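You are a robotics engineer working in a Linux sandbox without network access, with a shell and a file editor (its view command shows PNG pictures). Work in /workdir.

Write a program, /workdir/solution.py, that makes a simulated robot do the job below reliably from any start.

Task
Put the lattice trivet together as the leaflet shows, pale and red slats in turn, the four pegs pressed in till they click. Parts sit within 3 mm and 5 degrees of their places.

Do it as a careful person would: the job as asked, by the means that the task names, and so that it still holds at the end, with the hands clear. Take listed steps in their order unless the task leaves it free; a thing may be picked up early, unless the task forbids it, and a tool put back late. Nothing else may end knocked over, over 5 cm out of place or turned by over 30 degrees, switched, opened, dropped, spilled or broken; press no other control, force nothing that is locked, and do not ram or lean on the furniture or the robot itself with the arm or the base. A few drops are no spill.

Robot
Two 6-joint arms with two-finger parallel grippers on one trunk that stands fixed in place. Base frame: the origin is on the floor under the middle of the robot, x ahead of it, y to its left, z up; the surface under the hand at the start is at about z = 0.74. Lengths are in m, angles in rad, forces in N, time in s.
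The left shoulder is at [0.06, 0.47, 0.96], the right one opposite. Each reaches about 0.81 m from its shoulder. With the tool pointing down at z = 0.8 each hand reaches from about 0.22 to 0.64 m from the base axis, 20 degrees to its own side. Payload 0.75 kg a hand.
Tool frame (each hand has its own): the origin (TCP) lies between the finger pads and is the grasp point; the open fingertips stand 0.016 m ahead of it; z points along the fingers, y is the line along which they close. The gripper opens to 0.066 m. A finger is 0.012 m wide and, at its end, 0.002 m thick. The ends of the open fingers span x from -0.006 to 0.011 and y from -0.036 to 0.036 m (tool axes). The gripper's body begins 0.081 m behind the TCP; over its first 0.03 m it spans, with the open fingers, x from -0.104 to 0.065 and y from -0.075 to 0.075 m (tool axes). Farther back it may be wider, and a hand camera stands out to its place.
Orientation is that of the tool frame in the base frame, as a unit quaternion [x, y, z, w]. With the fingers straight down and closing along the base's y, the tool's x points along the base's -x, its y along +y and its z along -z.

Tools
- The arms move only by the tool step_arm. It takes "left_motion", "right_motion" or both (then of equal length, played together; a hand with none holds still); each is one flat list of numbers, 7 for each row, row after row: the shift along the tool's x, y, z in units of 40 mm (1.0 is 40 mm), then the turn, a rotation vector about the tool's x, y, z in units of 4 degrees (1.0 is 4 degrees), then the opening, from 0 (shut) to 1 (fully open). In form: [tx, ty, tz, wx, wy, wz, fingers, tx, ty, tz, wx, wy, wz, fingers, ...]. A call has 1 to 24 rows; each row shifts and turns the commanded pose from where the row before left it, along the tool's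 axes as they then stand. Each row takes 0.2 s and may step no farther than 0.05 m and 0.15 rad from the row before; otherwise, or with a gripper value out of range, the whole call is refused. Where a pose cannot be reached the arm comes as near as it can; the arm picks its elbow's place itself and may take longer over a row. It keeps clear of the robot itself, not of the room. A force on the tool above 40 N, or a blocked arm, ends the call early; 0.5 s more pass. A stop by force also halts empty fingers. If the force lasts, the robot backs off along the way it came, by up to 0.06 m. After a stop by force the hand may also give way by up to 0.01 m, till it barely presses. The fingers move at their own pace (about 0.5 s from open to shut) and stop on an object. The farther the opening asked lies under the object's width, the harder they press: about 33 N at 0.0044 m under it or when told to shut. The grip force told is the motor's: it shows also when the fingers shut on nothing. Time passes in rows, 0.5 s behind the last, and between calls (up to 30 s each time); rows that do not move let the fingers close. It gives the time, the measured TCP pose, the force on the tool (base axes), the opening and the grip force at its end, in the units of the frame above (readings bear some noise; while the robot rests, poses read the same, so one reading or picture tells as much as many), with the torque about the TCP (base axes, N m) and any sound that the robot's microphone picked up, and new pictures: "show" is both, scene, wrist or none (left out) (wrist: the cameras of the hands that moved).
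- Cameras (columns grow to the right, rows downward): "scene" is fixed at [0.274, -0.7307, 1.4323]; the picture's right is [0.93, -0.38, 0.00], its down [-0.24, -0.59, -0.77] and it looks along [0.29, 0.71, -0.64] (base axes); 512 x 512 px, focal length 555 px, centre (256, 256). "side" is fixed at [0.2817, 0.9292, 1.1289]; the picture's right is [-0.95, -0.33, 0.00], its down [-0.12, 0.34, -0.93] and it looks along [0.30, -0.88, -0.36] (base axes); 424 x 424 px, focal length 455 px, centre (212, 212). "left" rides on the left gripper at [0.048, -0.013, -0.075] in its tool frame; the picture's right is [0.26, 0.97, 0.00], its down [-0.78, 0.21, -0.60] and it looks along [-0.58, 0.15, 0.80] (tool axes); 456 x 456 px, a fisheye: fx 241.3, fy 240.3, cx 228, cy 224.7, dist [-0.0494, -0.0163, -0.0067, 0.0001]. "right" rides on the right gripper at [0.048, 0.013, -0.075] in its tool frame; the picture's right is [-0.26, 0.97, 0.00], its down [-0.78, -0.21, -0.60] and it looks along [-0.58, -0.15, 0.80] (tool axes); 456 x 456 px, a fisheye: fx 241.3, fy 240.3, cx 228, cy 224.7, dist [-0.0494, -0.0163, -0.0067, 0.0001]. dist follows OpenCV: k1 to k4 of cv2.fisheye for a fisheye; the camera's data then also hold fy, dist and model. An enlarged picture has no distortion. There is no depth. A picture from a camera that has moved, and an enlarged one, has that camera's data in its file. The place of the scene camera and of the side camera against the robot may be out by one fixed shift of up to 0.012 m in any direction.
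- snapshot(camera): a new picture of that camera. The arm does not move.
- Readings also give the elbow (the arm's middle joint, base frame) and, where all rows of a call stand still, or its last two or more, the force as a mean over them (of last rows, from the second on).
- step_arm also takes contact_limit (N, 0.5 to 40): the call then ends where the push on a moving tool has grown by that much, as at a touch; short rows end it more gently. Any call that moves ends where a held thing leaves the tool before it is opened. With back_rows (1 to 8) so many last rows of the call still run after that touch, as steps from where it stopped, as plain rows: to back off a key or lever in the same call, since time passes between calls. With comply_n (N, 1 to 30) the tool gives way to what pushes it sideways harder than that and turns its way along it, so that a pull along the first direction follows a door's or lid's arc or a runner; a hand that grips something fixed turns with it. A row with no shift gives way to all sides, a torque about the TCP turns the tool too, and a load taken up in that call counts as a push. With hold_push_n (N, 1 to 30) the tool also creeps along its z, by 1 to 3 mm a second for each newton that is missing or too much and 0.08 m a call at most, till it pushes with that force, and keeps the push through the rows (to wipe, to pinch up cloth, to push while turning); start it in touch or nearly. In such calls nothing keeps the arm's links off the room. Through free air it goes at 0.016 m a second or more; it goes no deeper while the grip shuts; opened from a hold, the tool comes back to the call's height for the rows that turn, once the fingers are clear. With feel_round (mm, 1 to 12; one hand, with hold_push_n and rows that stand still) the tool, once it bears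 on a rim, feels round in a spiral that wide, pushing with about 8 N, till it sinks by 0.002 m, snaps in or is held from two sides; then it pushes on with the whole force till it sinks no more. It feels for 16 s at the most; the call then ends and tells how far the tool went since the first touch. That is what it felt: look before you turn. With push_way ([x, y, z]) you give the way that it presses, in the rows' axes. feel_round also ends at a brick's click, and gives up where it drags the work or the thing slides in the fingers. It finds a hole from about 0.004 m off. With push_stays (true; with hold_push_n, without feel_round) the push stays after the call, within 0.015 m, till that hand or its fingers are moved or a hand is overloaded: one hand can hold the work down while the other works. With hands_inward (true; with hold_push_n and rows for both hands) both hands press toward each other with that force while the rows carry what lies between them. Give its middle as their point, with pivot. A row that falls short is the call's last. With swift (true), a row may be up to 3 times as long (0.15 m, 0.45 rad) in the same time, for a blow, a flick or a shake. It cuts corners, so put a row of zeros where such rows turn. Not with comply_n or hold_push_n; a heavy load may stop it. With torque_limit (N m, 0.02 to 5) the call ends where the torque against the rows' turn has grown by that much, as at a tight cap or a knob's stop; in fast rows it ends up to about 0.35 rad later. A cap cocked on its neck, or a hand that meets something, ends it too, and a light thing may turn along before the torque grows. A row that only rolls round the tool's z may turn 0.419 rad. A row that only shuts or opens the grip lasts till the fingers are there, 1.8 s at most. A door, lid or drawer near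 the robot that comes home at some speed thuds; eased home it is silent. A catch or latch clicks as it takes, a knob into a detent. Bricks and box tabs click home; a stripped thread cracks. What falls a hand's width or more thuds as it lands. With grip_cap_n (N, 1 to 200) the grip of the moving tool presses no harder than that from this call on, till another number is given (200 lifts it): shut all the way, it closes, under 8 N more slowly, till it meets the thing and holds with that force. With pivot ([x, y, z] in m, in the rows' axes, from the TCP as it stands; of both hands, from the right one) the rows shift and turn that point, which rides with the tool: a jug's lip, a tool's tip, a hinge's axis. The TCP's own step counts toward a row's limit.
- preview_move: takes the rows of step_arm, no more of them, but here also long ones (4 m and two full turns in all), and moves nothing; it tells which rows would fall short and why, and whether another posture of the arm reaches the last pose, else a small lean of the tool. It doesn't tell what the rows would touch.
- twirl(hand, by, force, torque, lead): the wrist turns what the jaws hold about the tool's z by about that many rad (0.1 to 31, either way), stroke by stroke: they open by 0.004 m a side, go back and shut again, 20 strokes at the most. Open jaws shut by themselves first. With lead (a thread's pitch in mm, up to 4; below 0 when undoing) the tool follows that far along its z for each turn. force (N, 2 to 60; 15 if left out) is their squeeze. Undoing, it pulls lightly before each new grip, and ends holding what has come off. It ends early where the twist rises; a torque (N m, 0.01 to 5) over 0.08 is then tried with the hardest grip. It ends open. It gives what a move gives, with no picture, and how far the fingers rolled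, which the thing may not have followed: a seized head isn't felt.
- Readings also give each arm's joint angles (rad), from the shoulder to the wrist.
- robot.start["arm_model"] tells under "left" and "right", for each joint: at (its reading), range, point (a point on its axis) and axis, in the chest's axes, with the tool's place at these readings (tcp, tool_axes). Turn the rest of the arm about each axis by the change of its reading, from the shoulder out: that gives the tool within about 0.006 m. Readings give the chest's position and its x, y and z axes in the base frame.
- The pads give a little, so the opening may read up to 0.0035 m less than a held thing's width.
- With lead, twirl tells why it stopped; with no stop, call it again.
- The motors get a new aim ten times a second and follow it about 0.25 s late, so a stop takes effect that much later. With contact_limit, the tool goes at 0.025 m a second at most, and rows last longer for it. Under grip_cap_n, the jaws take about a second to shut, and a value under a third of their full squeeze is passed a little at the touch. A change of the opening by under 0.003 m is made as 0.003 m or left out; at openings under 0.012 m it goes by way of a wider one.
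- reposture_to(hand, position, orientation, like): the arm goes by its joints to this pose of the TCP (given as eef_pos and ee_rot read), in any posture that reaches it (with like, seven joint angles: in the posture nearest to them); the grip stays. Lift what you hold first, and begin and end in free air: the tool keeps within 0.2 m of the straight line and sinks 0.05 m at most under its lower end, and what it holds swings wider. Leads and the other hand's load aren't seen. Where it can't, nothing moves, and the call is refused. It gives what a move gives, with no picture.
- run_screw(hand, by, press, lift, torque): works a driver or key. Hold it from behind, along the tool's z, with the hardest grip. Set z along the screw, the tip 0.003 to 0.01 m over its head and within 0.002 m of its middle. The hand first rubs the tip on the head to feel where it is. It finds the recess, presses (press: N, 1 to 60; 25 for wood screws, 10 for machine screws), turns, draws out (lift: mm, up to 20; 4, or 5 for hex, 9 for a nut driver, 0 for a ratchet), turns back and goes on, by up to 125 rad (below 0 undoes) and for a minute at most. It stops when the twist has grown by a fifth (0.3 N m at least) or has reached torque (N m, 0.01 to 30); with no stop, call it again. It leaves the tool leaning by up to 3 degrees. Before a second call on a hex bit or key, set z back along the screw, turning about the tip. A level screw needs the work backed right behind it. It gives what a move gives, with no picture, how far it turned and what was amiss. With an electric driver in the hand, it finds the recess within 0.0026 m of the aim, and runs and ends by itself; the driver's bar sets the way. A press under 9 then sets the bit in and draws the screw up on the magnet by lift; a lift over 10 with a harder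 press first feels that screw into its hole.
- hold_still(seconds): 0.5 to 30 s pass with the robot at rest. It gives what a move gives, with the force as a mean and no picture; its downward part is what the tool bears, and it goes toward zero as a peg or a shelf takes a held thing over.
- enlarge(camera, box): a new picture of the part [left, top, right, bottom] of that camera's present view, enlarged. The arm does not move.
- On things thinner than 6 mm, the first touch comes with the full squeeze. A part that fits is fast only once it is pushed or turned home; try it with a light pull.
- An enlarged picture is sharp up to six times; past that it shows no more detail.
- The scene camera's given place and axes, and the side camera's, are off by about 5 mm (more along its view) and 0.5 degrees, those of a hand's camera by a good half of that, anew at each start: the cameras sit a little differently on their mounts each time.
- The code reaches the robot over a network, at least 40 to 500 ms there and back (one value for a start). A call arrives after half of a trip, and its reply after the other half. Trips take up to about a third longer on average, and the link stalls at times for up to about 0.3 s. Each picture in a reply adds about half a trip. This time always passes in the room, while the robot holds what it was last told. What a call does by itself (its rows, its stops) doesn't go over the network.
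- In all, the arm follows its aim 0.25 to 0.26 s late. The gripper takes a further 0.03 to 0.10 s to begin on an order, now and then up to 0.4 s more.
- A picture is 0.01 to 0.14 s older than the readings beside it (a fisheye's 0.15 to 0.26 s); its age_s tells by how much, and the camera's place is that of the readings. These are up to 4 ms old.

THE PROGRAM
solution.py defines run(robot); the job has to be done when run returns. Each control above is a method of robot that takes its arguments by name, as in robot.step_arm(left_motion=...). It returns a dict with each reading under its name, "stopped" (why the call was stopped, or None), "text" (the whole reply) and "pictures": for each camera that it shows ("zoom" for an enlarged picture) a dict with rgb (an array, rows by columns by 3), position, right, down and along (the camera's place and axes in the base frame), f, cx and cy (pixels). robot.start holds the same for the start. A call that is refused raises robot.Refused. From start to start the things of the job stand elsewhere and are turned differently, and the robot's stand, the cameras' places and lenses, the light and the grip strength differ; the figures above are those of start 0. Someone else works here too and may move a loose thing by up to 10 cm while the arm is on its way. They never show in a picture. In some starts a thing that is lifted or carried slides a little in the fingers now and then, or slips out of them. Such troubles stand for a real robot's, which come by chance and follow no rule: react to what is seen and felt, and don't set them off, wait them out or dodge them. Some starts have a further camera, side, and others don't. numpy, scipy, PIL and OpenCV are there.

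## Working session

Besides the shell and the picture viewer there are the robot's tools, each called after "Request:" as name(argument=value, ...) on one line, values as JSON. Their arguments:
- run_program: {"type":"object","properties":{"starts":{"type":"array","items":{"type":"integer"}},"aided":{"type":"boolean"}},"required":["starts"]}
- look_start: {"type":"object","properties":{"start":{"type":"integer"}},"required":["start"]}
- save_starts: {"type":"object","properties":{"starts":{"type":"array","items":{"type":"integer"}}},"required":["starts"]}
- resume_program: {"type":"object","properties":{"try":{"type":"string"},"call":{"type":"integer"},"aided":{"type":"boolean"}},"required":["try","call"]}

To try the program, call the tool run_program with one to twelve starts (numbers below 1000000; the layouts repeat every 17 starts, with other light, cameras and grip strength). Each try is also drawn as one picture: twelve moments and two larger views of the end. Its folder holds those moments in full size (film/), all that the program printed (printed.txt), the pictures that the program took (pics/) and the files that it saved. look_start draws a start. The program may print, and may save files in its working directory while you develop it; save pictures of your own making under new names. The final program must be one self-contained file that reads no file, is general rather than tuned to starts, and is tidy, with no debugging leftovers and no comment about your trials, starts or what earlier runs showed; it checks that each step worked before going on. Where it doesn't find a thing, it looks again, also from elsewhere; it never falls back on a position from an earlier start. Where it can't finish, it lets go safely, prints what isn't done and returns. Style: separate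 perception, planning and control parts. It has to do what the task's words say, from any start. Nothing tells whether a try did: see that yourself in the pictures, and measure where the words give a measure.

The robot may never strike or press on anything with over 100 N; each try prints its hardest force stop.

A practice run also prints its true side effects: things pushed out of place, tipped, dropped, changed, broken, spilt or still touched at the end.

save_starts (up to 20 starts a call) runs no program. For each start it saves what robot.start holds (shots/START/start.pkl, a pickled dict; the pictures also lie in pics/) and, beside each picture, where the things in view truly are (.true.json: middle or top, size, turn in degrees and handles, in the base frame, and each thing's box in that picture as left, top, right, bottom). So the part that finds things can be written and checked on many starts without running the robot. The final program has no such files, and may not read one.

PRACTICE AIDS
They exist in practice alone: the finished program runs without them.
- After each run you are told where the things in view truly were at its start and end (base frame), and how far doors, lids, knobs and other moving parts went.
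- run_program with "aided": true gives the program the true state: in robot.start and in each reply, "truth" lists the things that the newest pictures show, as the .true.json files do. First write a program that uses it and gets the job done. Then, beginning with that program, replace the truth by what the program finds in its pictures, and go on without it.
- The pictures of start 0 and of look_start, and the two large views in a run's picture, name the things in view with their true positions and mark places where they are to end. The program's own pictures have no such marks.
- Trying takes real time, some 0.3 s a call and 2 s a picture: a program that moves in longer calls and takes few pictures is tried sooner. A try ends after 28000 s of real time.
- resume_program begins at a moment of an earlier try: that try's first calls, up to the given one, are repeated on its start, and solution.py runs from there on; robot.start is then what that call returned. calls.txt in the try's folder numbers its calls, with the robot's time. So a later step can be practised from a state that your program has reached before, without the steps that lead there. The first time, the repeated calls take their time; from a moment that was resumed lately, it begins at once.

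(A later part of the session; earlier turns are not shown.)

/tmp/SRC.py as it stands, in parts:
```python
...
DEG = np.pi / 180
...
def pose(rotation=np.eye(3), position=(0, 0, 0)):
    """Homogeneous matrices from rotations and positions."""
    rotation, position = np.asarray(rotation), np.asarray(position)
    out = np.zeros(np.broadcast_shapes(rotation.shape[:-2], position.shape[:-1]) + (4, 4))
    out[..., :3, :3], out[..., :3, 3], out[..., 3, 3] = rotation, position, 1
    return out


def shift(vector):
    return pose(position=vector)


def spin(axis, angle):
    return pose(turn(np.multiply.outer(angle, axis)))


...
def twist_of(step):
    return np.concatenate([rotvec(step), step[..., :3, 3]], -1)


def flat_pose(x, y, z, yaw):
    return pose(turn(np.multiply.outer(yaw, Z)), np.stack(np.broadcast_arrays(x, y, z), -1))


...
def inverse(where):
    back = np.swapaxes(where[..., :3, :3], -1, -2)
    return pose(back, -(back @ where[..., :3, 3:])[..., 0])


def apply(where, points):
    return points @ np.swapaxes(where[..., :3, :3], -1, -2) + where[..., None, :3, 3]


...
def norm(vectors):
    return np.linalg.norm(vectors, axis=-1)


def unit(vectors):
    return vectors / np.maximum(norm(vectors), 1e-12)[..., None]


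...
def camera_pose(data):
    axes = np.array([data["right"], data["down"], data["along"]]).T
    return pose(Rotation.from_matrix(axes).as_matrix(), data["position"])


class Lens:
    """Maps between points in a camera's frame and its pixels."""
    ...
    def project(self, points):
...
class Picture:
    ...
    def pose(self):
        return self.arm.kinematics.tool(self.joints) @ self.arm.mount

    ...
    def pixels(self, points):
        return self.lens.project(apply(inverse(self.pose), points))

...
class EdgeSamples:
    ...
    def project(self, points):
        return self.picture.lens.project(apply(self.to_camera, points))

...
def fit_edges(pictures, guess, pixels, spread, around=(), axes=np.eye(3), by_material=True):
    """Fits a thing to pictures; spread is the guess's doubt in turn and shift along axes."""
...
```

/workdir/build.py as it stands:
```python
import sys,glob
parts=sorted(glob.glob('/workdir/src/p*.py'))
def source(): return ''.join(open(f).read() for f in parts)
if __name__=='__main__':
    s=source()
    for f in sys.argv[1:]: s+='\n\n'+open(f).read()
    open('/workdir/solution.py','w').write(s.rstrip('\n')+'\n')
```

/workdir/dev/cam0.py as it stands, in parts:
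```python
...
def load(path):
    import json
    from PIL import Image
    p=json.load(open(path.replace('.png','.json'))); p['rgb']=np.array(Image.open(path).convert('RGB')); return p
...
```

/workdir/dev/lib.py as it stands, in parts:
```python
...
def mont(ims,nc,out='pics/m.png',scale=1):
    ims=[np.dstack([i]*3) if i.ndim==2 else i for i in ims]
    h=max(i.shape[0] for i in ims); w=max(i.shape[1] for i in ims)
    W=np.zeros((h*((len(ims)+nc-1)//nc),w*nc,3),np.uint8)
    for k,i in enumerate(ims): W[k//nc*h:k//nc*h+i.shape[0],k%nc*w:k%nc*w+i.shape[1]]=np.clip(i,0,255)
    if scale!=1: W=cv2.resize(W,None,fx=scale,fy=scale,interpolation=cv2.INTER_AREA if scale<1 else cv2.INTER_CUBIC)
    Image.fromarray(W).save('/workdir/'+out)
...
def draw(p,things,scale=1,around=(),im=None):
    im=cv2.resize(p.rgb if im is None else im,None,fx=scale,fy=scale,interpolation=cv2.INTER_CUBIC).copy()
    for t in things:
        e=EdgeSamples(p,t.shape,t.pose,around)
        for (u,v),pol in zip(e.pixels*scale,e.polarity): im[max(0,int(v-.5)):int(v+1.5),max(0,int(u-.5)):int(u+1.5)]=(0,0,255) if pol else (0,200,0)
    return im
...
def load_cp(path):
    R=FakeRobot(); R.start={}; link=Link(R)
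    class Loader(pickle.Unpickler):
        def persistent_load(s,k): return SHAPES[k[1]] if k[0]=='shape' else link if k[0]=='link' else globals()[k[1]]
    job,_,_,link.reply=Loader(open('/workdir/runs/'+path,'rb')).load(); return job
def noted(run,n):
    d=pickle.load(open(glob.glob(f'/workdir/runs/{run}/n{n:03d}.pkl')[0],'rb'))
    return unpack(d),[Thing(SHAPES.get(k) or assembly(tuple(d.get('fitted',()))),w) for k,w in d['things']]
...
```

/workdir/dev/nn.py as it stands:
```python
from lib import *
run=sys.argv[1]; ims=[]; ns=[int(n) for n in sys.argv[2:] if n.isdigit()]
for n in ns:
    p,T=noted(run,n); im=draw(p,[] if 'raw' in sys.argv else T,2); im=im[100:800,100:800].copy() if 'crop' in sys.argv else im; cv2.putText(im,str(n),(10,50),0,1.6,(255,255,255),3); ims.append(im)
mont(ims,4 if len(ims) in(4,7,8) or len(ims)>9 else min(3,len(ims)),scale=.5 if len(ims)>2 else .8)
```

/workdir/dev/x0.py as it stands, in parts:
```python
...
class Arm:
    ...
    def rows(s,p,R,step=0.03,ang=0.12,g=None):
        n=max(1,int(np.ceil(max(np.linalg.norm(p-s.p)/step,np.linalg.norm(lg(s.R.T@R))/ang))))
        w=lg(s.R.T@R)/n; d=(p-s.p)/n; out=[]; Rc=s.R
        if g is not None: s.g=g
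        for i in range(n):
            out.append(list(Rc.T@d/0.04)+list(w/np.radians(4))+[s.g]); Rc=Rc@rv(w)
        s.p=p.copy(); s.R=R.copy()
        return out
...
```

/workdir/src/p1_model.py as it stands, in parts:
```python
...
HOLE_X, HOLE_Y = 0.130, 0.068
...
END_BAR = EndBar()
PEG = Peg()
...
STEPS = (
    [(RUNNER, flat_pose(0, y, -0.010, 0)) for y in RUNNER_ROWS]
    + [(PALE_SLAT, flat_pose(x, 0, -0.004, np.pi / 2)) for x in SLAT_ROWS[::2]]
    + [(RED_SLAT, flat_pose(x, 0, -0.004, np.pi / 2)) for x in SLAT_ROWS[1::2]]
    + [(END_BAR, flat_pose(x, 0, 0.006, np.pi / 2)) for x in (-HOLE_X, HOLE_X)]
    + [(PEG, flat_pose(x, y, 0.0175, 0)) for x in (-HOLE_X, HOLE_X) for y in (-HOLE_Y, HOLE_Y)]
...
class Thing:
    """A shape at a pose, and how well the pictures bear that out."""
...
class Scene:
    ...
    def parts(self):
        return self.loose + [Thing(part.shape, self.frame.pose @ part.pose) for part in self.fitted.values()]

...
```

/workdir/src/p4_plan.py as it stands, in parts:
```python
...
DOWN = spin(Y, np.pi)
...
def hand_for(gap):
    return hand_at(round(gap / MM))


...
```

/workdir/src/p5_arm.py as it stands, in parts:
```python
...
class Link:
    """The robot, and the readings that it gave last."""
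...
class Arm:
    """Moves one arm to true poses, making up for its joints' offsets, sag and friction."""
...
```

Request:
resume_program(try="034_start12", call=506)

```text
start 12: the program ran to its end; ended at 1364 s after 86 calls; force stops 0; side effects: triv peg3 is still touched; picture: runs/036_start12/film.png
truly, at the start (base frame, m): trivet frame middle [0.458, -0.063, 0.752], turned -88.0 degrees; long dark runner middle [0.535, 0.151, 0.76], turned 0.0 degrees; long dark runner middle [0.535, 0.195, 0.76], turned 0.0 degrees; long dark runner middle [0.535, 0.239, 0.76], turned 0.0 degrees; pale slat middle [0.406, -0.364, 0.763], turned -87.0 degrees; red slat middle [0.544, -0.357, 0.763], turned -87.0 degrees; pale slat middle [0.452, -0.361, 0.763], turned -87.0 degrees; red slat middle [0.59, -0.354, 0.763], turned -87.0 degrees; pale slat middle [0.498, -0.359, 0.763], turned -87.0 degrees; end bar middle [0.55, 0.289, 0.756], turned -90.0 degrees; end bar middle [0.635, -0.265, 0.756], turned -173.0 degrees; brass peg middle [0.362, 0.348, 0.747], turned 158.0 degrees; brass peg middle [0.701, 0.307, 0.757], turned -113.0 degrees; brass peg middle [0.657, 0.386, 0.747], turned -93.0 degrees; brass peg middle [0.549, 0.395, 0.747], turned -30.0 degrees; runner board middle [0.55, 0.247, 0.759], turned -90.0 degrees
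truly, at the end (base frame, m): trivet frame middle [0.297, -0.056, 0.752], turned -79.0 degrees; long dark runner middle [0.342, -0.048, 0.755], turned -79.0 degrees; long dark runner middle [0.298, -0.056, 0.755], turned -79.0 degrees; long dark runner middle [0.254, -0.064, 0.755], turned -79.0 degrees; pale slat middle [0.282, 0.028, 0.761], turned -169.0 degrees; red slat middle [0.29, -0.014, 0.761], turned -169.0 degrees; pale slat middle [0.314, -0.141, 0.761], turned 11.0 degrees; red slat middle [0.306, -0.098, 0.761], turned 11.0 degrees; pale slat middle [0.298, -0.056, 0.761], turned -169.0 degrees; end bar middle [0.274, 0.071, 0.771], turned -80.0 degrees; end bar middle [0.322, -0.184, 0.771], turned -79.0 degrees; brass peg middle [0.362, 0.348, 0.747], turned 158.0 degrees; brass peg middle [0.701, 0.307, 0.757], turned -114.0 degrees; brass peg middle [0.657, 0.386, 0.747], turned -93.0 degrees; brass peg middle [0.206, 0.058, 0.804], turned 32.0 degrees; slat board middle [0.541, -0.357, 0.745], turned -87.0 degrees
Trying again: the end bar has left the left hand.
```

```bash
cd /workdir; grep -v reply runs/036_start12/notes.txt | cut -c1-170; grep 'reply.*stopped' runs/036_start12/notes.txt
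```

```text
#506  == checkpoint [8] clock 0 cpu 0
#506  PICK end bar left [554.  286.8 754. ] 0.287 0.028 0.028 1.220
#510 [n102] pick end bar 0.917 0.760 0.929 [2.  4.8 2.7 0.3 0.1 2.1]
#513  close_on [ 3.4  2.  -2.   0.4  0.3  0.4] None
#514  gap 0.027
#515  TROUBLE the end bar has left the left hand
#525 [n103] search [552.8 286.6 760. ] 0.050 [('end bar', array([554., 286., 755.]), 2, 0.92, 0.78)]
#525 [n104] search [552.8 286.6 760. ] 0.050 [('end bar', array([554., 286., 755.]), 2, 0.92, 0.78)]
#525  drags 0.013 0 False
#525  == checkpoint [8] clock 1227 cpu 4
#525  PICK end bar left [554.5 285.9 755.5] 0.398 0.028 0.028 2.121
#528 [n105] pick end bar 0.922 0.789 0.901 [ 1.8  5.8 -1.7 -0.1  0.2  1. ]
#531  close_on [-1.3 -0.3  0.2  1.  -0.3  1. ] None
#532  gap 0.027
#534 [n106] load 0.749 0.714 [  0.4 -18.9  -0.2  -0.6   0.1  -0.1] 0.027
#534  fit end bar 8 0.301 left 1.323
#537 [n107] load 0.631 0.712 [ 6.5  5.8 -3.2 -0.2  0.2 -0.1] 0.027
#537 [n108] frame 0.717 0.344 [ 0.1  2.3  3.1 -0.2 -0.4 -0.6]
#540  entry [-2.1 -0.2  1.4 -0.   0.4  1.1] [ 1.2 -1.8  1.9]
#541  stage [-0.8  1.4 -0.6] [-1.2  1.8  0.5]
#542  stage [-0.4  1.1  0.3] [-1.6  4.8  2. ]
#543 [n109] load 0.604 0.704 [-2.8 -3.   4.9 -0.6 -0.2 -0.3] 0.027
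#543  down True 0.289 0.987
#552 [n110] seat 8 0.684 0.792 [22.8 -3.5 -2.7 -0.3  0.  -0.2]
#552 [n111] seat 8 0.684 0.792 [22.8 -3.5 -2.7 -0.3  0.  -0.2]
#552  == checkpoint [10, 11, 12, 13] clock 1286 cpu 6
#558 [n112] search [542.9 398.8 760. ] 0.045 [('peg', array([542., 400., 750.]), 75, 0.67, 0.67)]
#558 [n113] search [542.9 398.8 760. ] 0.045 [('peg', array([542., 400., 750.]), 75, 0.67, 0.67)]
#558  PICK peg left [542.4 399.6 749.5] 0.218 0.018 0.018 15.689
#562 [n114] pick peg 0.629 0.687 0.826 [-99.8  34.4  22.9   1.2  -0.   -0.5]
#565  close_on [-1.7 -1.   4.9  0.8 -0.7 -1. ] None
#566  gap 0.016
#568 [n115] load 0.813 0.616 [ -6.7 -22.2  11.5  -1.    0.1  -1.1] 0.016
#569 [n116] closely 0.803 0.627 [ -8.4 -22.6  14.3  -1.    0.   -1.3]
#573 [n117] load 0.924 0.625 [-1.5  5.1  2.6  0.3 -0.4 -0.4] 0.016
#574 [n118] closely 0.712 0.627 [ 1.9  6.8 -3.3  0.6 -0.1 -1.1]
#574 [n119] frame 0.718 0.475 [ 3.1 -0.6  1.9  0.6 -0.5  0.6]
#574  == checkpoint hover clock 1334 cpu 10
#575  watch True [ 352.9 -132.9  894.3] [209.8  56.2 777.1]
#576 [n120] wide
#578 [n121] 30 [-1.   0.4 28.1] [-4.2  5.5  1.9]
#579 [n122] 30 [-1.   0.4 28.1] [-4.2  5.5  1.9]
#581 [n123] 23 [ 1.7 -0.3 23.2] [-2.8  4.1  1.6]
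#582 [n124] 23 [ 1.7 -0.3 23.2] [-2.8  4.1  1.6]
#584 [n125] touch [ 2.1 -2.3 18. ] [ 0.5 -2.1  1.8]
#585 [n126] touch [ 2.1 -2.3 18. ] [ 0.5 -2.1  1.8]
#587 [n127] up [ 0.8  1.4 21.2] [ 5.1 -5.1 -5.4]
#588 [n128] up [ 0.8  1.4 21.2] [ 5.1 -5.1 -5.4]
#590 [n129] pushed [-0.8  1.5  5.6] [-3.6  4.4  2.3]
#591 [n130] pushed [-0.8  1.5  5.6] [-3.6  4.4  2.3]
#515     reply ['stopped in row 7 (left hand): the held thing left the tool; the commanded pose is now the measured one']
#583     reply ['stopped in row 7 (left hand): touch']
```

```bash
cd /workdir/dev; python3 nn.py 036_start12 121 123 125 129 122 124 126 130
```

```text
(no output)
```

View /workdir/pics/m.png

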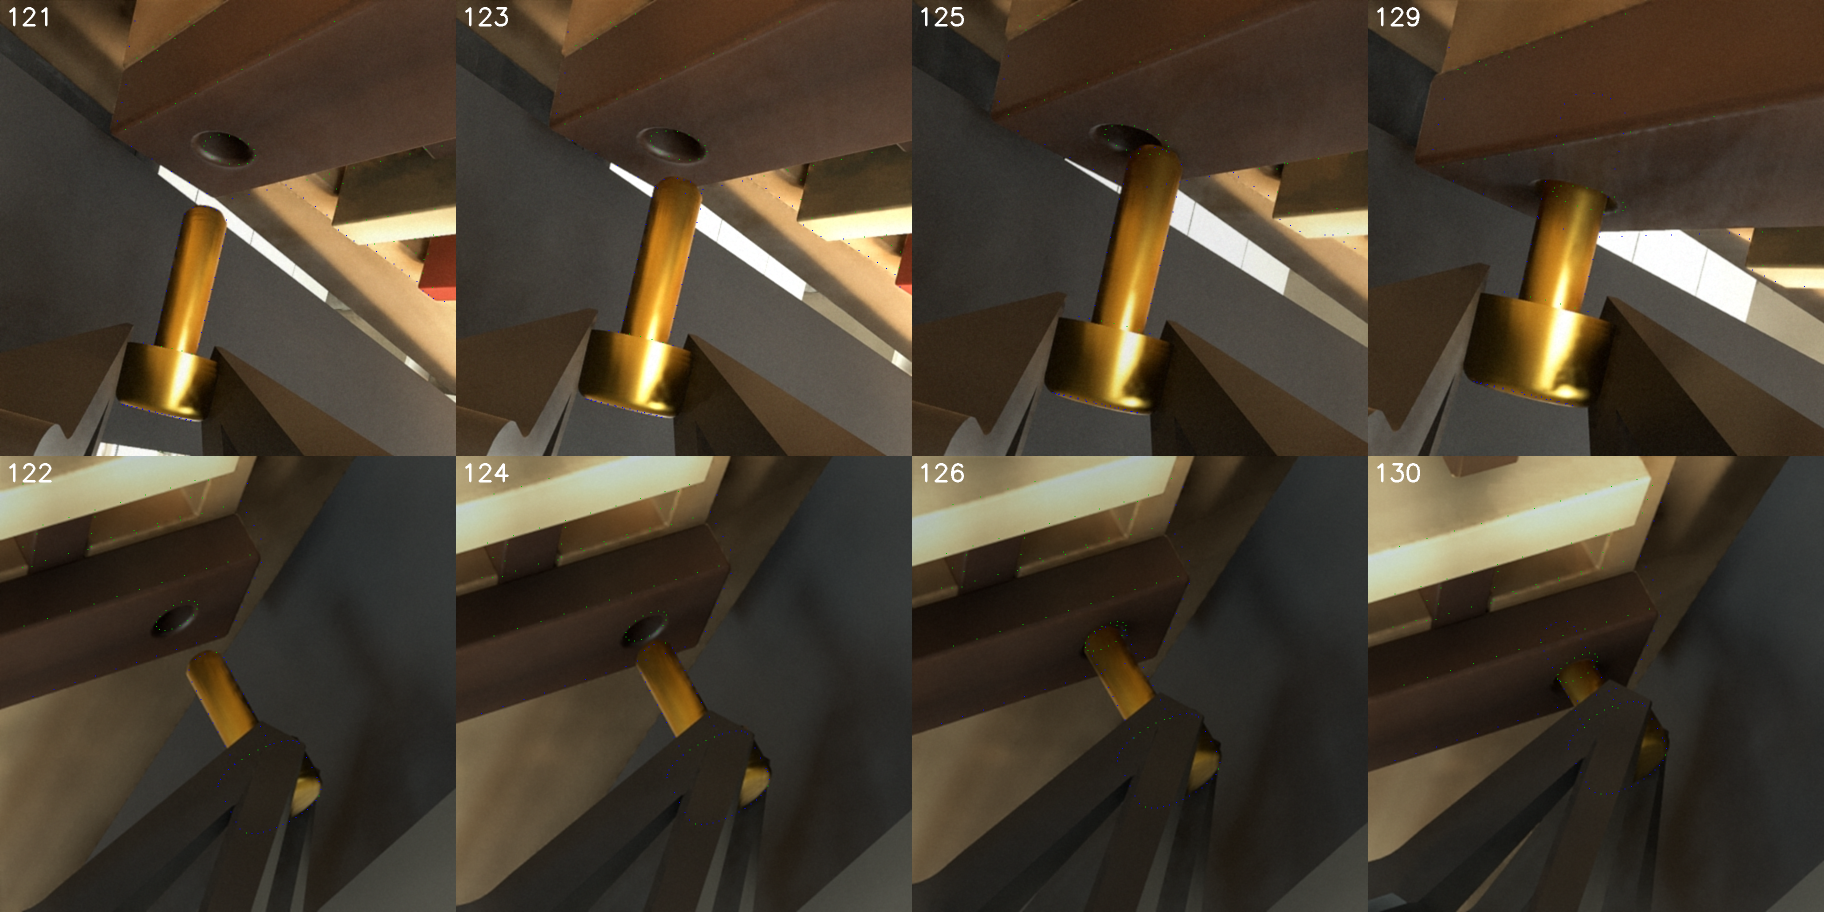

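```bash
cd /workdir/dev; cat > e5.py <<'EOF'
from lib import *
run='036_start12'; job=load_cp(run+'/cp_574.pkl'); sc=job.scene
hole=(sc.frame.pose @ STEPS[10][1] @ shift(-PEG.HEAD / 2 * Z))[:3,3]
bar=min((p for p in sc.parts() if p.shape is END_BAR),key=lambda b:norm(b.position-hole))
ims=[]
for a,b in ((121,122),(123,124),(125,126),(127,128)):
    (p,(peg,tr)),(q,_)=noted(run,a),noted(run,b)
    hand=Thing(hand_for(p.arm.gap),p.arm.tool)
    out=[]
    for pic in (p,q):
        f=fit_edges([pic],bar,20,(1e-4,1e-4,1e-4,.002,.002,.002),[peg,hand],by_material=False)
        g=fit_edges([pic],peg,12,(.01,.01,.01,.002,.002,.002),[hand] if pic is q else [],by_material=False)
        h=min(apply(f.pose,np.array([[-HOLE_Y,0,.006],[HOLE_Y,0,.006],[-HOLE_Y,0,-.006],[HOLE_Y,0,-.006]]))-hole,key=norm)
        t=(apply(g.pose,PEG.tip[None])-apply(peg.pose,PEG.tip[None]))[0]
        ray=unit(hole-pic.pose[:3,3]); d=t-h; d-=ray*(d@ray)
        print(a,'hole',h*1000,round(f.match,2),'tip',t*1000,round(g.match,2),'rel',d*1000,'ray',ray,(apply(peg.pose,PEG.tip[None])[0]-hole)*1000)
        if a==123:
            im=draw(pic,[f,g],2,); c=(pic.pixels(hole[None]+.012*Z)[0]*2).astype(int); ims.append(cv2.copyMakeBorder(im,400,400,400,400,0)[c[1]+30:c[1]+770,c[0]+100:c[0]+700])
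mont(ims,2)
EOF
python3 e5.py; python3 - <<'EOF'
import json,glob
for f in glob.glob('/workdir/shots/12/pics/*scene*.true.json'):
    for t in json.load(open(f))['things']:
        if 'peg' in t['name']: print(t)
EOF
```

```text
121 hole [-0.3   0.04 -0.39] 0.0 tip [0.2  0.28 0.01] 0.87 rel [ 0.12 -0.18  0.12] ray [-0.59 -0.67 -0.44] [-1.09  0.61 11.06]
121 hole [-0.31  2.35 -0.66] 0.49 tip [ 0.76 -0.78 -0.17] 0.79 rel [-0.57 -0.97 -0.85] ray [-0.54  0.71 -0.44] [-1.09  0.61 11.06]
123 hole [-0.3   0.04 -0.39] 0.0 tip [0.2  0.36 0.01] 0.87 rel [ 0.07 -0.14  0.12] ray [-0.62 -0.68 -0.4 ] [ 1.96 -0.37  6.22]
123 hole [ 0.12  1.54 -0.37] 0.44 tip [ 0.05 -0.21 -0.48] 0.73 rel [-0.71 -0.93 -0.62] ray [-0.55  0.71 -0.44] [ 1.96 -0.37  6.22]
125 hole [-0.3   0.04 -0.39] 0.0 tip [0.53 0.81 0.24] 0.75 rel [ 0.01 -0.1   0.18] ray [-0.64 -0.68 -0.35] [ 2.26 -2.76  1.07]
125 hole [-0.91  2.35 -0.8 ] 0.52 tip [ 0.27  1.14 -0.53] 0.68 rel [ 0.29 -0.05 -0.44] ray [-0.54  0.71 -0.44] [ 2.26 -2.76  1.07]
127 hole [-0.3   0.04 -0.39] 0.0 tip [0.82 1.08 0.32] 0.77 rel [ 0.09 -0.11  0.06] ray [-0.61 -0.69 -0.39] [1.09 1.53 4.18]
127 hole [-0.17  2.01 -0.73] 0.47 tip [ 0.43 -0.4   0.01] 0.71 rel [-0.68 -0.72 -0.31] ray [-0.54  0.71 -0.44] [1.09 1.53 4.18]
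{'name': 'brass peg', 'centre': [0.362, 0.348, 0.747], 'size': [0.018, 0.018, 0.037], 'yaw': 158.0, 'tilt': 79, 'foot_top_z': [0.733, 0.761], 'box': [151, 171, 166, 184]}
{'name': 'brass peg', 'centre': [0.701, 0.307, 0.757], 'size': [0.018, 0.018, 0.037], 'yaw': -113.0, 'tilt': 79, 'foot_top_z': [0.743, 0.771], 'box': [295, 153, 310, 164]}
{'name': 'brass peg', 'centre': [0.657, 0.386, 0.747], 'size': [0.018, 0.018, 0.037], 'yaw': -93.0, 'tilt': 78, 'foot_top_z': [0.735, 0.76]}
{'name': 'brass peg', 'centre': [0.549, 0.395, 0.747], 'size': [0.018, 0.018, 0.037], 'yaw': -30.0, 'tilt': 78, 'foot_top_z': [0.735, 0.76]}
```

View /workdir/pics/m.png

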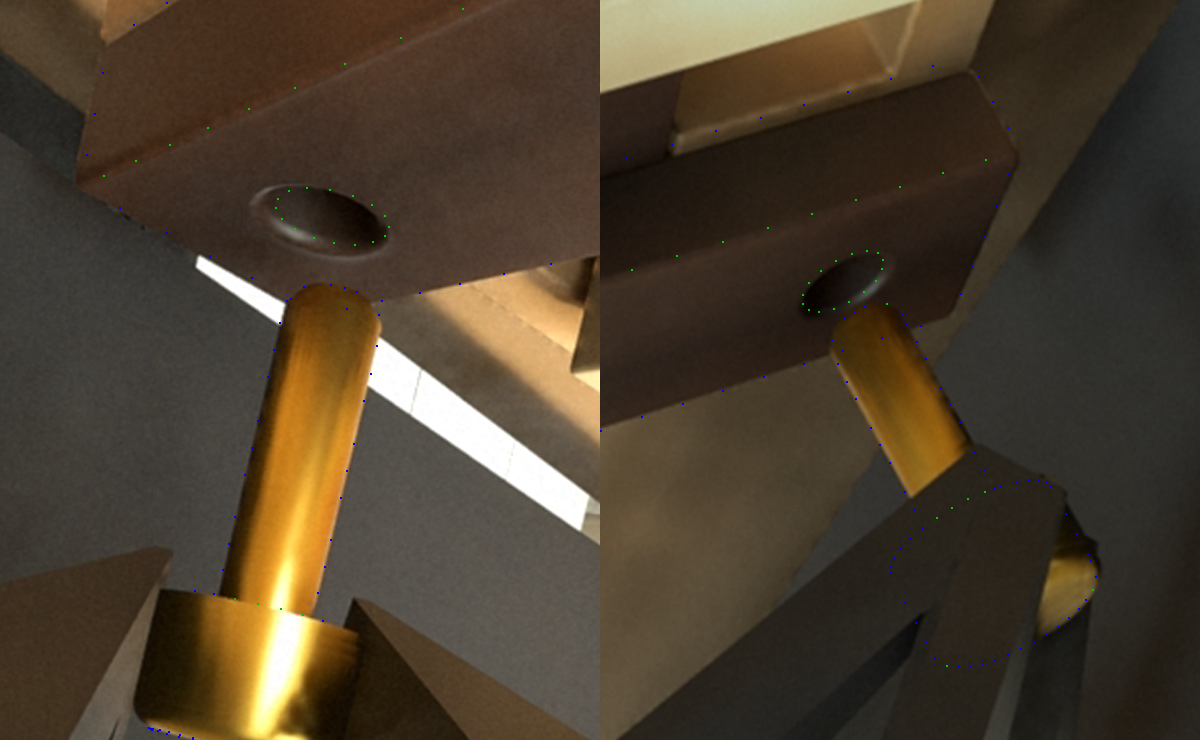

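```bash
cd /workdir; grep -v reply runs/035_start12/notes.txt | grep -E '^#(73[0-9]|74[0-9]|75[0-8]|81[0-9]|82[0-4]|88[0-9]|89[0-9]|141[0-9]|142[0-9]|1430) ' | cut -c1-130; cd dev; python3 nn.py 035_start12 173 174 175 198 199 200 224 225
```

```text
#732 [n169] pick peg 0.890 0.832 0.824 [10.8  4.8 -2.7  0.3 -0.1 -0.2]
#735  close_on [-0.4 -1.8  0.3 -0.2 -0.5 -1. ] None
#736  gap 0.017
#738 [n170] load 0.923 0.615 [ 0.1  6.9 -0.1 -0.1  0.  -0.1] 0.017
#739 [n171] closely 0.831 0.615 [ 0.7  6.5 -1.   0.   0.2 -0.5]
#739  fit peg 10 0.079 left 54.455
#743 [n172] load 0.844 0.624 [-1.6 -3.8  2.3 -0.2  0.1  0.6] 0.017
#744 [n173] closely 0.876 0.615 [-0.5  0.7  0.8 -0.  -0.  -0.1]
#744 [n174] frame 0.587 0.230 [-3.9 -5.   4.2 -1.4 -1.  -0.6]
#745 [n175] hole 0.651 [ 0.1  0.5 -0. ]
#747  entry [-1.9 -2.5  1.6 -1.   0.5 -0.6] [-2.9  1.8  4.5]
#748  stage [ 0.9 -1.6 10.6] [-6.3 11.1 16.3]
#749  fit peg 10 0.079 left 54.725
#752 [n176] load 0.876 0.635 [ 4.2 50.6 -5.9 -2.3  0.3  4.5] 0.017
#753 [n177] closely 0.898 0.615 [  9.5 -10.4 -13.4  -0.3   0.1  -0.1]
#753 [n178] frame 0.605 0.230 [-3.1 -1.1  0.6  0.3  0.1 -0.3]
#754 [n179] hole 0.640 [-0.2  0.2 -0. ]
#756  entry [-1.3  0.7  0.  -1.1  0.3 -0.9] [ 2.6 -3.2  5.6]
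#758  stage [ 1.7 -2.  10.7] [-6.6 10.9 16.9]
#810  close_on [-0.7 -2.3  3.5 -1.7  0.8 -1.3] None
#811  gap 0.016
#813 [n195] load 0.941 0.621 [-1.3 14.9  1.5  1.9  0.   0.8] 0.016
#814 [n196] closely 0.908 0.615 [-1.  21.6  1.2  1.8  0.1  0.5]
#814  fit peg 10 0.063 left 49.783
#818 [n197] load 0.885 0.615 [-0.9 -0.1  1.  -0.2  0.   0.5] 0.016
#819 [n198] closely 0.870 0.615 [-1.4 -1.1  1.8  0.  -0.1 -0. ]
#819 [n199] frame 0.503 0.149 [-3.4 -1.2 -6.7 -0.9  0.1  0.4]
#820 [n200] hole 0.550 [-0.2 -1.1 -0. ]
#822  entry [-5.2  4.2 -1.5 -1.6  1.1 -1.2] [ 3.9 -2.4  6.8]
#824  stage [ 1.4 -2.8 11. ] [-2.4  7.6 17.8]
#882 [n219] pick peg 0.938 0.944 0.798 [ 4.6  1.9 -0.5  0.2  0.1  0.1]
#885  close_on [-0.5 -1.6  5.8 -0.3 -1.4 -0.8] None
#886  gap 0.016
#888 [n220] load 0.905 0.561 [  1.7 -57.3  -1.5   1.   -0.    0.6] 0.016
#889 [n221] closely 0.938 0.569 [  4.  -47.8  -3.6   0.7   0.2   0.8]
#889  fit peg 10 0.044 left 39.927
#893 [n222] load 0.942 0.569 [ 2.7  2.  -2.1 -0.  -0.1  0.1] 0.016
#894 [n223] closely 0.894 0.569 [ 1.8 -0.3 -1.5  0.   0.  -0.1]
#894 [n224] frame 0.477 0.149 [-1.3 -2.9 -0.2  0.4  0.2  0.1]
#895 [n225] hole 0.455 [ 0.5 -1.5 -0. ]
#897  entry [ 1.3 -0.5  2.5 -1.8  0.4 -2.1] [1.8 3.2 7.3]
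#899  stage [ 0.6 -2.3 12. ] [-2.4  9.5 17.5]
#1410 [n378] search [661.8 395.4 760. ] 0.045 [('peg', array([662., 396., 750.]), 78, 0.64, 0.59)]
#1410 [n379] search [661.8 395.4 760. ] 0.045 [('peg', array([662., 396., 750.]), 78, 0.64, 0.59)]
#1410  PICK peg left [661.9 396.3 750.2] 1.448 0.018 0.018 23.366
#1413 [n380] pick peg 0.679 0.614 0.717 [-5.2  4.3  1.6  0.8 -0.3 -1. ]
#1416  close_on [ 1.3  0.  -3.9  0.4  0.8 -0.1] None
#1417  gap 0.016
#1419 [n381] load 0.837 0.449 [ 2.8  1.2  4.9 -0.1 -0.  -1.2] 0.016
#1420 [n382] closely 0.738 0.450 [10.  -3.1 17.5  0.1  0.3 -1.4]
#1420  fit peg 10 0.438 left 60.218
#1424 [n383] load 0.743 0.444 [-3.9 25.  -6.6 -2.1  0.3  1.9] 0.016
#1425 [n384] closely 0.909 0.449 [ -6.9  -1.6 -11.6  -1.   -0.    0.7]
#1425 [n385] frame 0.612 0.354 [-1.7  7.1 -2.8  0.3 -0.2  0.2]
#1426 [n386] hole 0.160 [-0.   1.1 -0. ]
#1428  entry [-5.1 -5.2  5.1 -1.8  1.1  1.1] [-2.8  5.   2.2]
#1430  stage [ 2.4 -1.6  6.4] [-5.   7.   9.7]
```

View /workdir/pics/m.png

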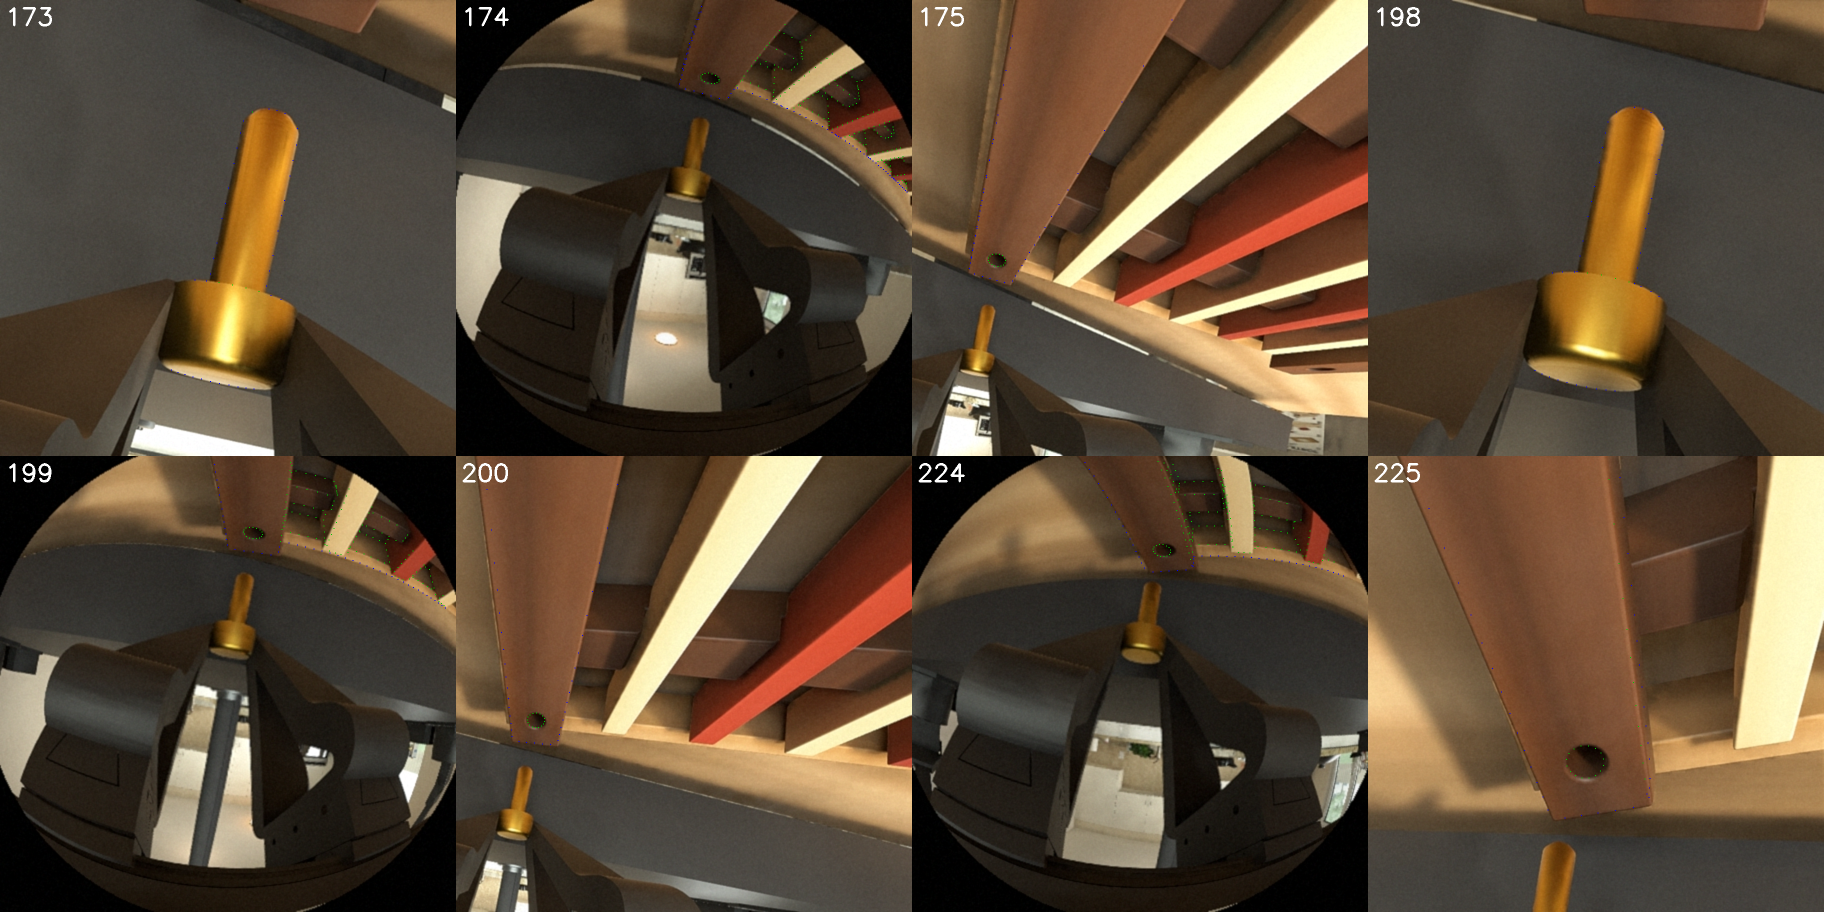

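```bash
cd /workdir/dev; cat > e6.py <<'EOF'
from lib import *
ims=[]
for s in (0,12):
  st=pickle.load(open(f'/workdir/shots/{s}/start.pkl','rb'))
  for k in ('scene','side'):
    if k in st['pictures']:
        d=st['pictures'][k]; im=cv2.resize(np.uint8(255*(d['rgb']/255.)**.6),None,fx=1.5,fy=1.5); L=Lens(d); c=inverse(camera_pose(d))
        for x in (.1,.15,.2):
            for z in (.74,.9):
                px=L.project(apply(c,np.array([[x,y,z] for y in np.arange(-.4,.41,.1)])))*1.5
                for p in px: cv2.circle(im,tuple(p.astype(int).tolist()),2,{.1:(255,0,0),.15:(0,255,0),.2:(0,100,255)}[x],-1)
        ims.append(im)
mont(ims[:3],3,scale=.8)
print(st.keys()); print({k:(v if k!='left' else '') for k,v in st['arm_model'].items() if k!='right'})
EOF
python3 e6.py
```

```text
dict_keys(['stopped', 'text', 'clock', 'left_eef_pos', 'left_ee_rot', 'left_wrist_force', 'left_torque', 'left_finger_gap', 'left_gripper_force', 'left_joint angles', 'left_elbow', 'right_eef_pos', 'right_ee_rot', 'right_wrist_force', 'right_torque', 'right_finger_gap', 'right_gripper_force', 'right_joint angles', 'right_elbow', 'chest position', 'chest axes', 'pictures', 'arm_model'])
{'left': ''}
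```

View /workdir/pics/m.png

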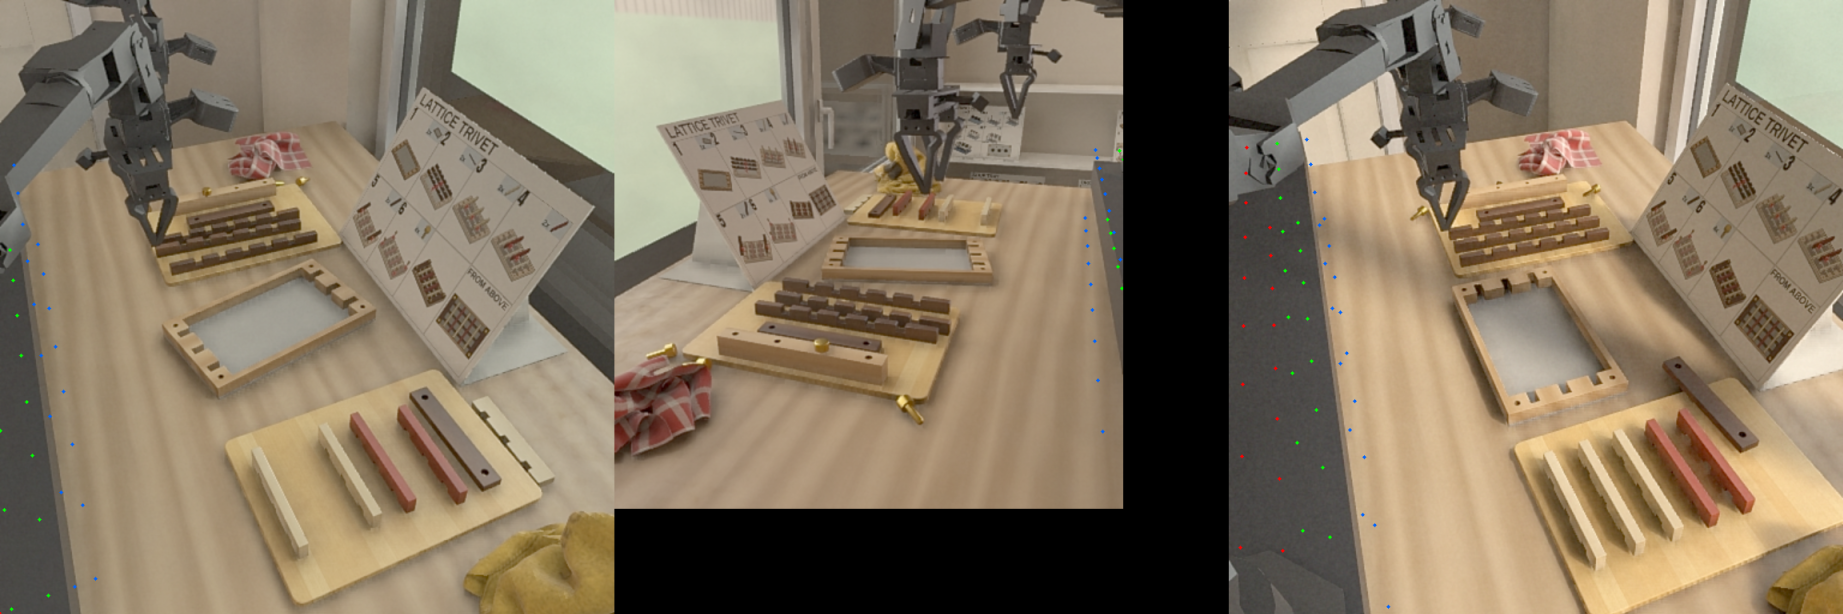

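```bash
cd /workdir; cat > dev/x2.py <<'EOF'
def run(robot):
    link=Link(robot); arm=Arm(link,'left'); out=open('probe.txt','w')
    def probe(tag,start,way,n=22,step=.006):
        poses=np.array([arm.read_tool,shift([0,0,.1])@start,start]+[shift(np.multiply(way,step*(i+1)))@start for i in range(n-1)])
        st=twist_of(inverse(poses[:-1])@poses[1:]); rows=np.c_[st[:,3:]/.04,st[:,:3]/(4*DEG),np.ones(len(st))]
        try: r=robot.preview_move(left_motion=rows.ravel().tolist())['text']
        except robot.Refused as e: r=str(e)
        print(tag,start[:3,3],'\n   ',r[:330].replace('\n',' | '),file=out,flush=True)
    for z in (.77,.85,.93):
        for yaw in (0,-90,-150):
            probe(f'back z{z} yaw{yaw}',flat_pose(.28,.08,z,yaw*DEG)@DOWN,-X)
    for z in (.78,.86):
        for head in (-90,-60,-45):
            probe(f'lean z{z} head{head}',flat_pose(.33,.0,z,head*DEG)@spin(Y,-55*DEG)@DOWN,-X)
    probe('down',flat_pose(.1,.1,.98,-90*DEG)@DOWN,-Z,step=.008)
EOF
python3 build.py dev/x2.py; sed -i '/^ *note(/d' /dev/null
```

```text
sed: couldn't edit /dev/null: not a regular file
```

Request:
run_program(starts=[12])

```text
start 12: the program ran to its end; ended at 6 s after 16 calls; force stops 0; side effects: none; picture: runs/037_start12/film.png
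truly, at the start (base frame, m): trivet frame middle [0.458, -0.063, 0.752], turned -88.0 degrees; long dark runner middle [0.535, 0.151, 0.76], turned 0.0 degrees; long dark runner middle [0.535, 0.195, 0.76], turned 0.0 degrees; long dark runner middle [0.535, 0.239, 0.76], turned 0.0 degrees; pale slat middle [0.406, -0.364, 0.763], turned -87.0 degrees; red slat middle [0.544, -0.357, 0.763], turned -87.0 degrees; pale slat middle [0.452, -0.361, 0.763], turned -87.0 degrees; red slat middle [0.59, -0.354, 0.763], turned -87.0 degrees; pale slat middle [0.498, -0.359, 0.763], turned -87.0 degrees; end bar middle [0.55, 0.289, 0.756], turned -90.0 degrees; end bar middle [0.635, -0.265, 0.756], turned -173.0 degrees; brass peg middle [0.362, 0.348, 0.747], turned 158.0 degrees; brass peg middle [0.701, 0.307, 0.757], turned -113.0 degrees; brass peg middle [0.657, 0.386, 0.747], turned -93.0 degrees; brass peg middle [0.549, 0.395, 0.747], turned -30.0 degrees; runner board middle [0.55, 0.247, 0.759], turned -90.0 degrees
truly, at the end (base frame, m): trivet frame middle [0.458, -0.063, 0.752], turned -88.0 degrees; long dark runner middle [0.535, 0.151, 0.76], turned 0.0 degrees; long dark runner middle [0.535, 0.195, 0.76], turned 0.0 degrees; long dark runner middle [0.535, 0.239, 0.76], turned 0.0 degrees; pale slat middle [0.406, -0.364, 0.763], turned -87.0 degrees; red slat middle [0.544, -0.357, 0.763], turned -87.0 degrees; pale slat middle [0.452, -0.361, 0.763], turned -87.0 degrees; red slat middle [0.59, -0.354, 0.763], turned -87.0 degrees; pale slat middle [0.498, -0.359, 0.763], turned -87.0 degrees; end bar middle [0.55, 0.289, 0.756], turned -90.0 degrees; end bar middle [0.635, -0.265, 0.756], turned -173.0 degrees; brass peg middle [0.362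, 0.348, 0.747], turned 158.0 degrees; brass peg middle [0.701, 0.307, 0.757], turned -113.0 degrees; brass peg middle [0.657, 0.386, 0.747], turned -93.0 degrees; brass peg middle [0.549, 0.395, 0.747], turned -30.0 degrees; runner board middle [0.55, 0.247, 0.759], turned -90.0 degrees
```

```bash
cd /workdir; cat runs/037_start12/probe.txt | cut -c1-340
```

```text
back z0.77 yaw0 [0.28 0.08 0.77] 
    left hand would fall short: row 16, 17, 18, 19, 20, 21, 22, 23 (row 16: the arm would meet the robot's body; short by 0.006 m and 0.0 rad; no clear posture reaches the last pose from here)
back z0.77 yaw-90 [0.28 0.08 0.77] 
    left hand would fall short: row 11, 12, 13, 14, 15, 16, 17, 18, 19, 20, 21, 22, 23 (row 11: the arm would meet the robot's body; short by 0.009 m and 0.0 rad; no clear posture reaches the last pose from here)
back z0.77 yaw-150 [0.28 0.08 0.77] 
    left hand would fall short: row 12, 13, 14, 15, 16, 17, 18, 19, 20, 21, 22, 23 (row 12: the arm would meet the robot's body; short by 0.008 m and 0.0 rad; no clear posture reaches the last pose from here)
back z0.85 yaw0 [0.28 0.08 0.85] 
    every row is in reach
back z0.85 yaw-90 [0.28 0.08 0.85] 
    every row is in reach
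back z0.85 yaw-150 [0.28 0.08 0.85] 
    every row is in reach
back z0.93 yaw0 [0.28 0.08 0.93] 
    every row is in reach
back z0.93 yaw-90 [0.28 0.08 0.93] 
    every row is in reach
back z0.93 yaw-150 [0.28 0.08 0.93] 
    every row is in reach
lean z0.78 head-90 [0.33 0.   0.78] 
    left hand would fall short: row 16, 17, 18, 19, 20, 21, 22, 23 (row 16: the arm would meet the robot's body; short by 0.005 m and 0.0 rad; no clear posture reaches the last pose from here)
lean z0.78 head-60 [0.33 0.   0.78] 
    left hand would fall short: row 1, 2, 3, 4, 11, 12, 13, 14, 15, 16, 17, 18, 19, 20, 21, 22, 23 (row 1: the arm can't take that pose from this posture; short by 0.037 m and 0.209 rad; no clear posture reaches the last pose from here)
lean z0.78 head-45 [0.33 0.   0.78] 
    left hand would fall short: row 10, 11, 12, 13, 14, 15, 16, 17, 18, 19, 20, 21, 22, 23 (row 10: the arm would meet the robot's body; short by 0.008 m and 0.0 rad; no clear posture reaches the last pose from here)
lean z0.86 head-90 [0.33 0.   0.86] 
    every row is in reach
lean z0.86 head-60 [0.33 0.   0.86] 
    every row is in reach
lean z0.86 head-45 [0.33 0.   0.86] 
    every row is in reach
down [0.1  0.1  0.98] 
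    left hand would fall short: row 19, 20, 21, 22, 23 (row 19: the arm would meet the robot's body; short by 0.004 m and 0.0 rad; no clear posture reaches the last pose from here)
```

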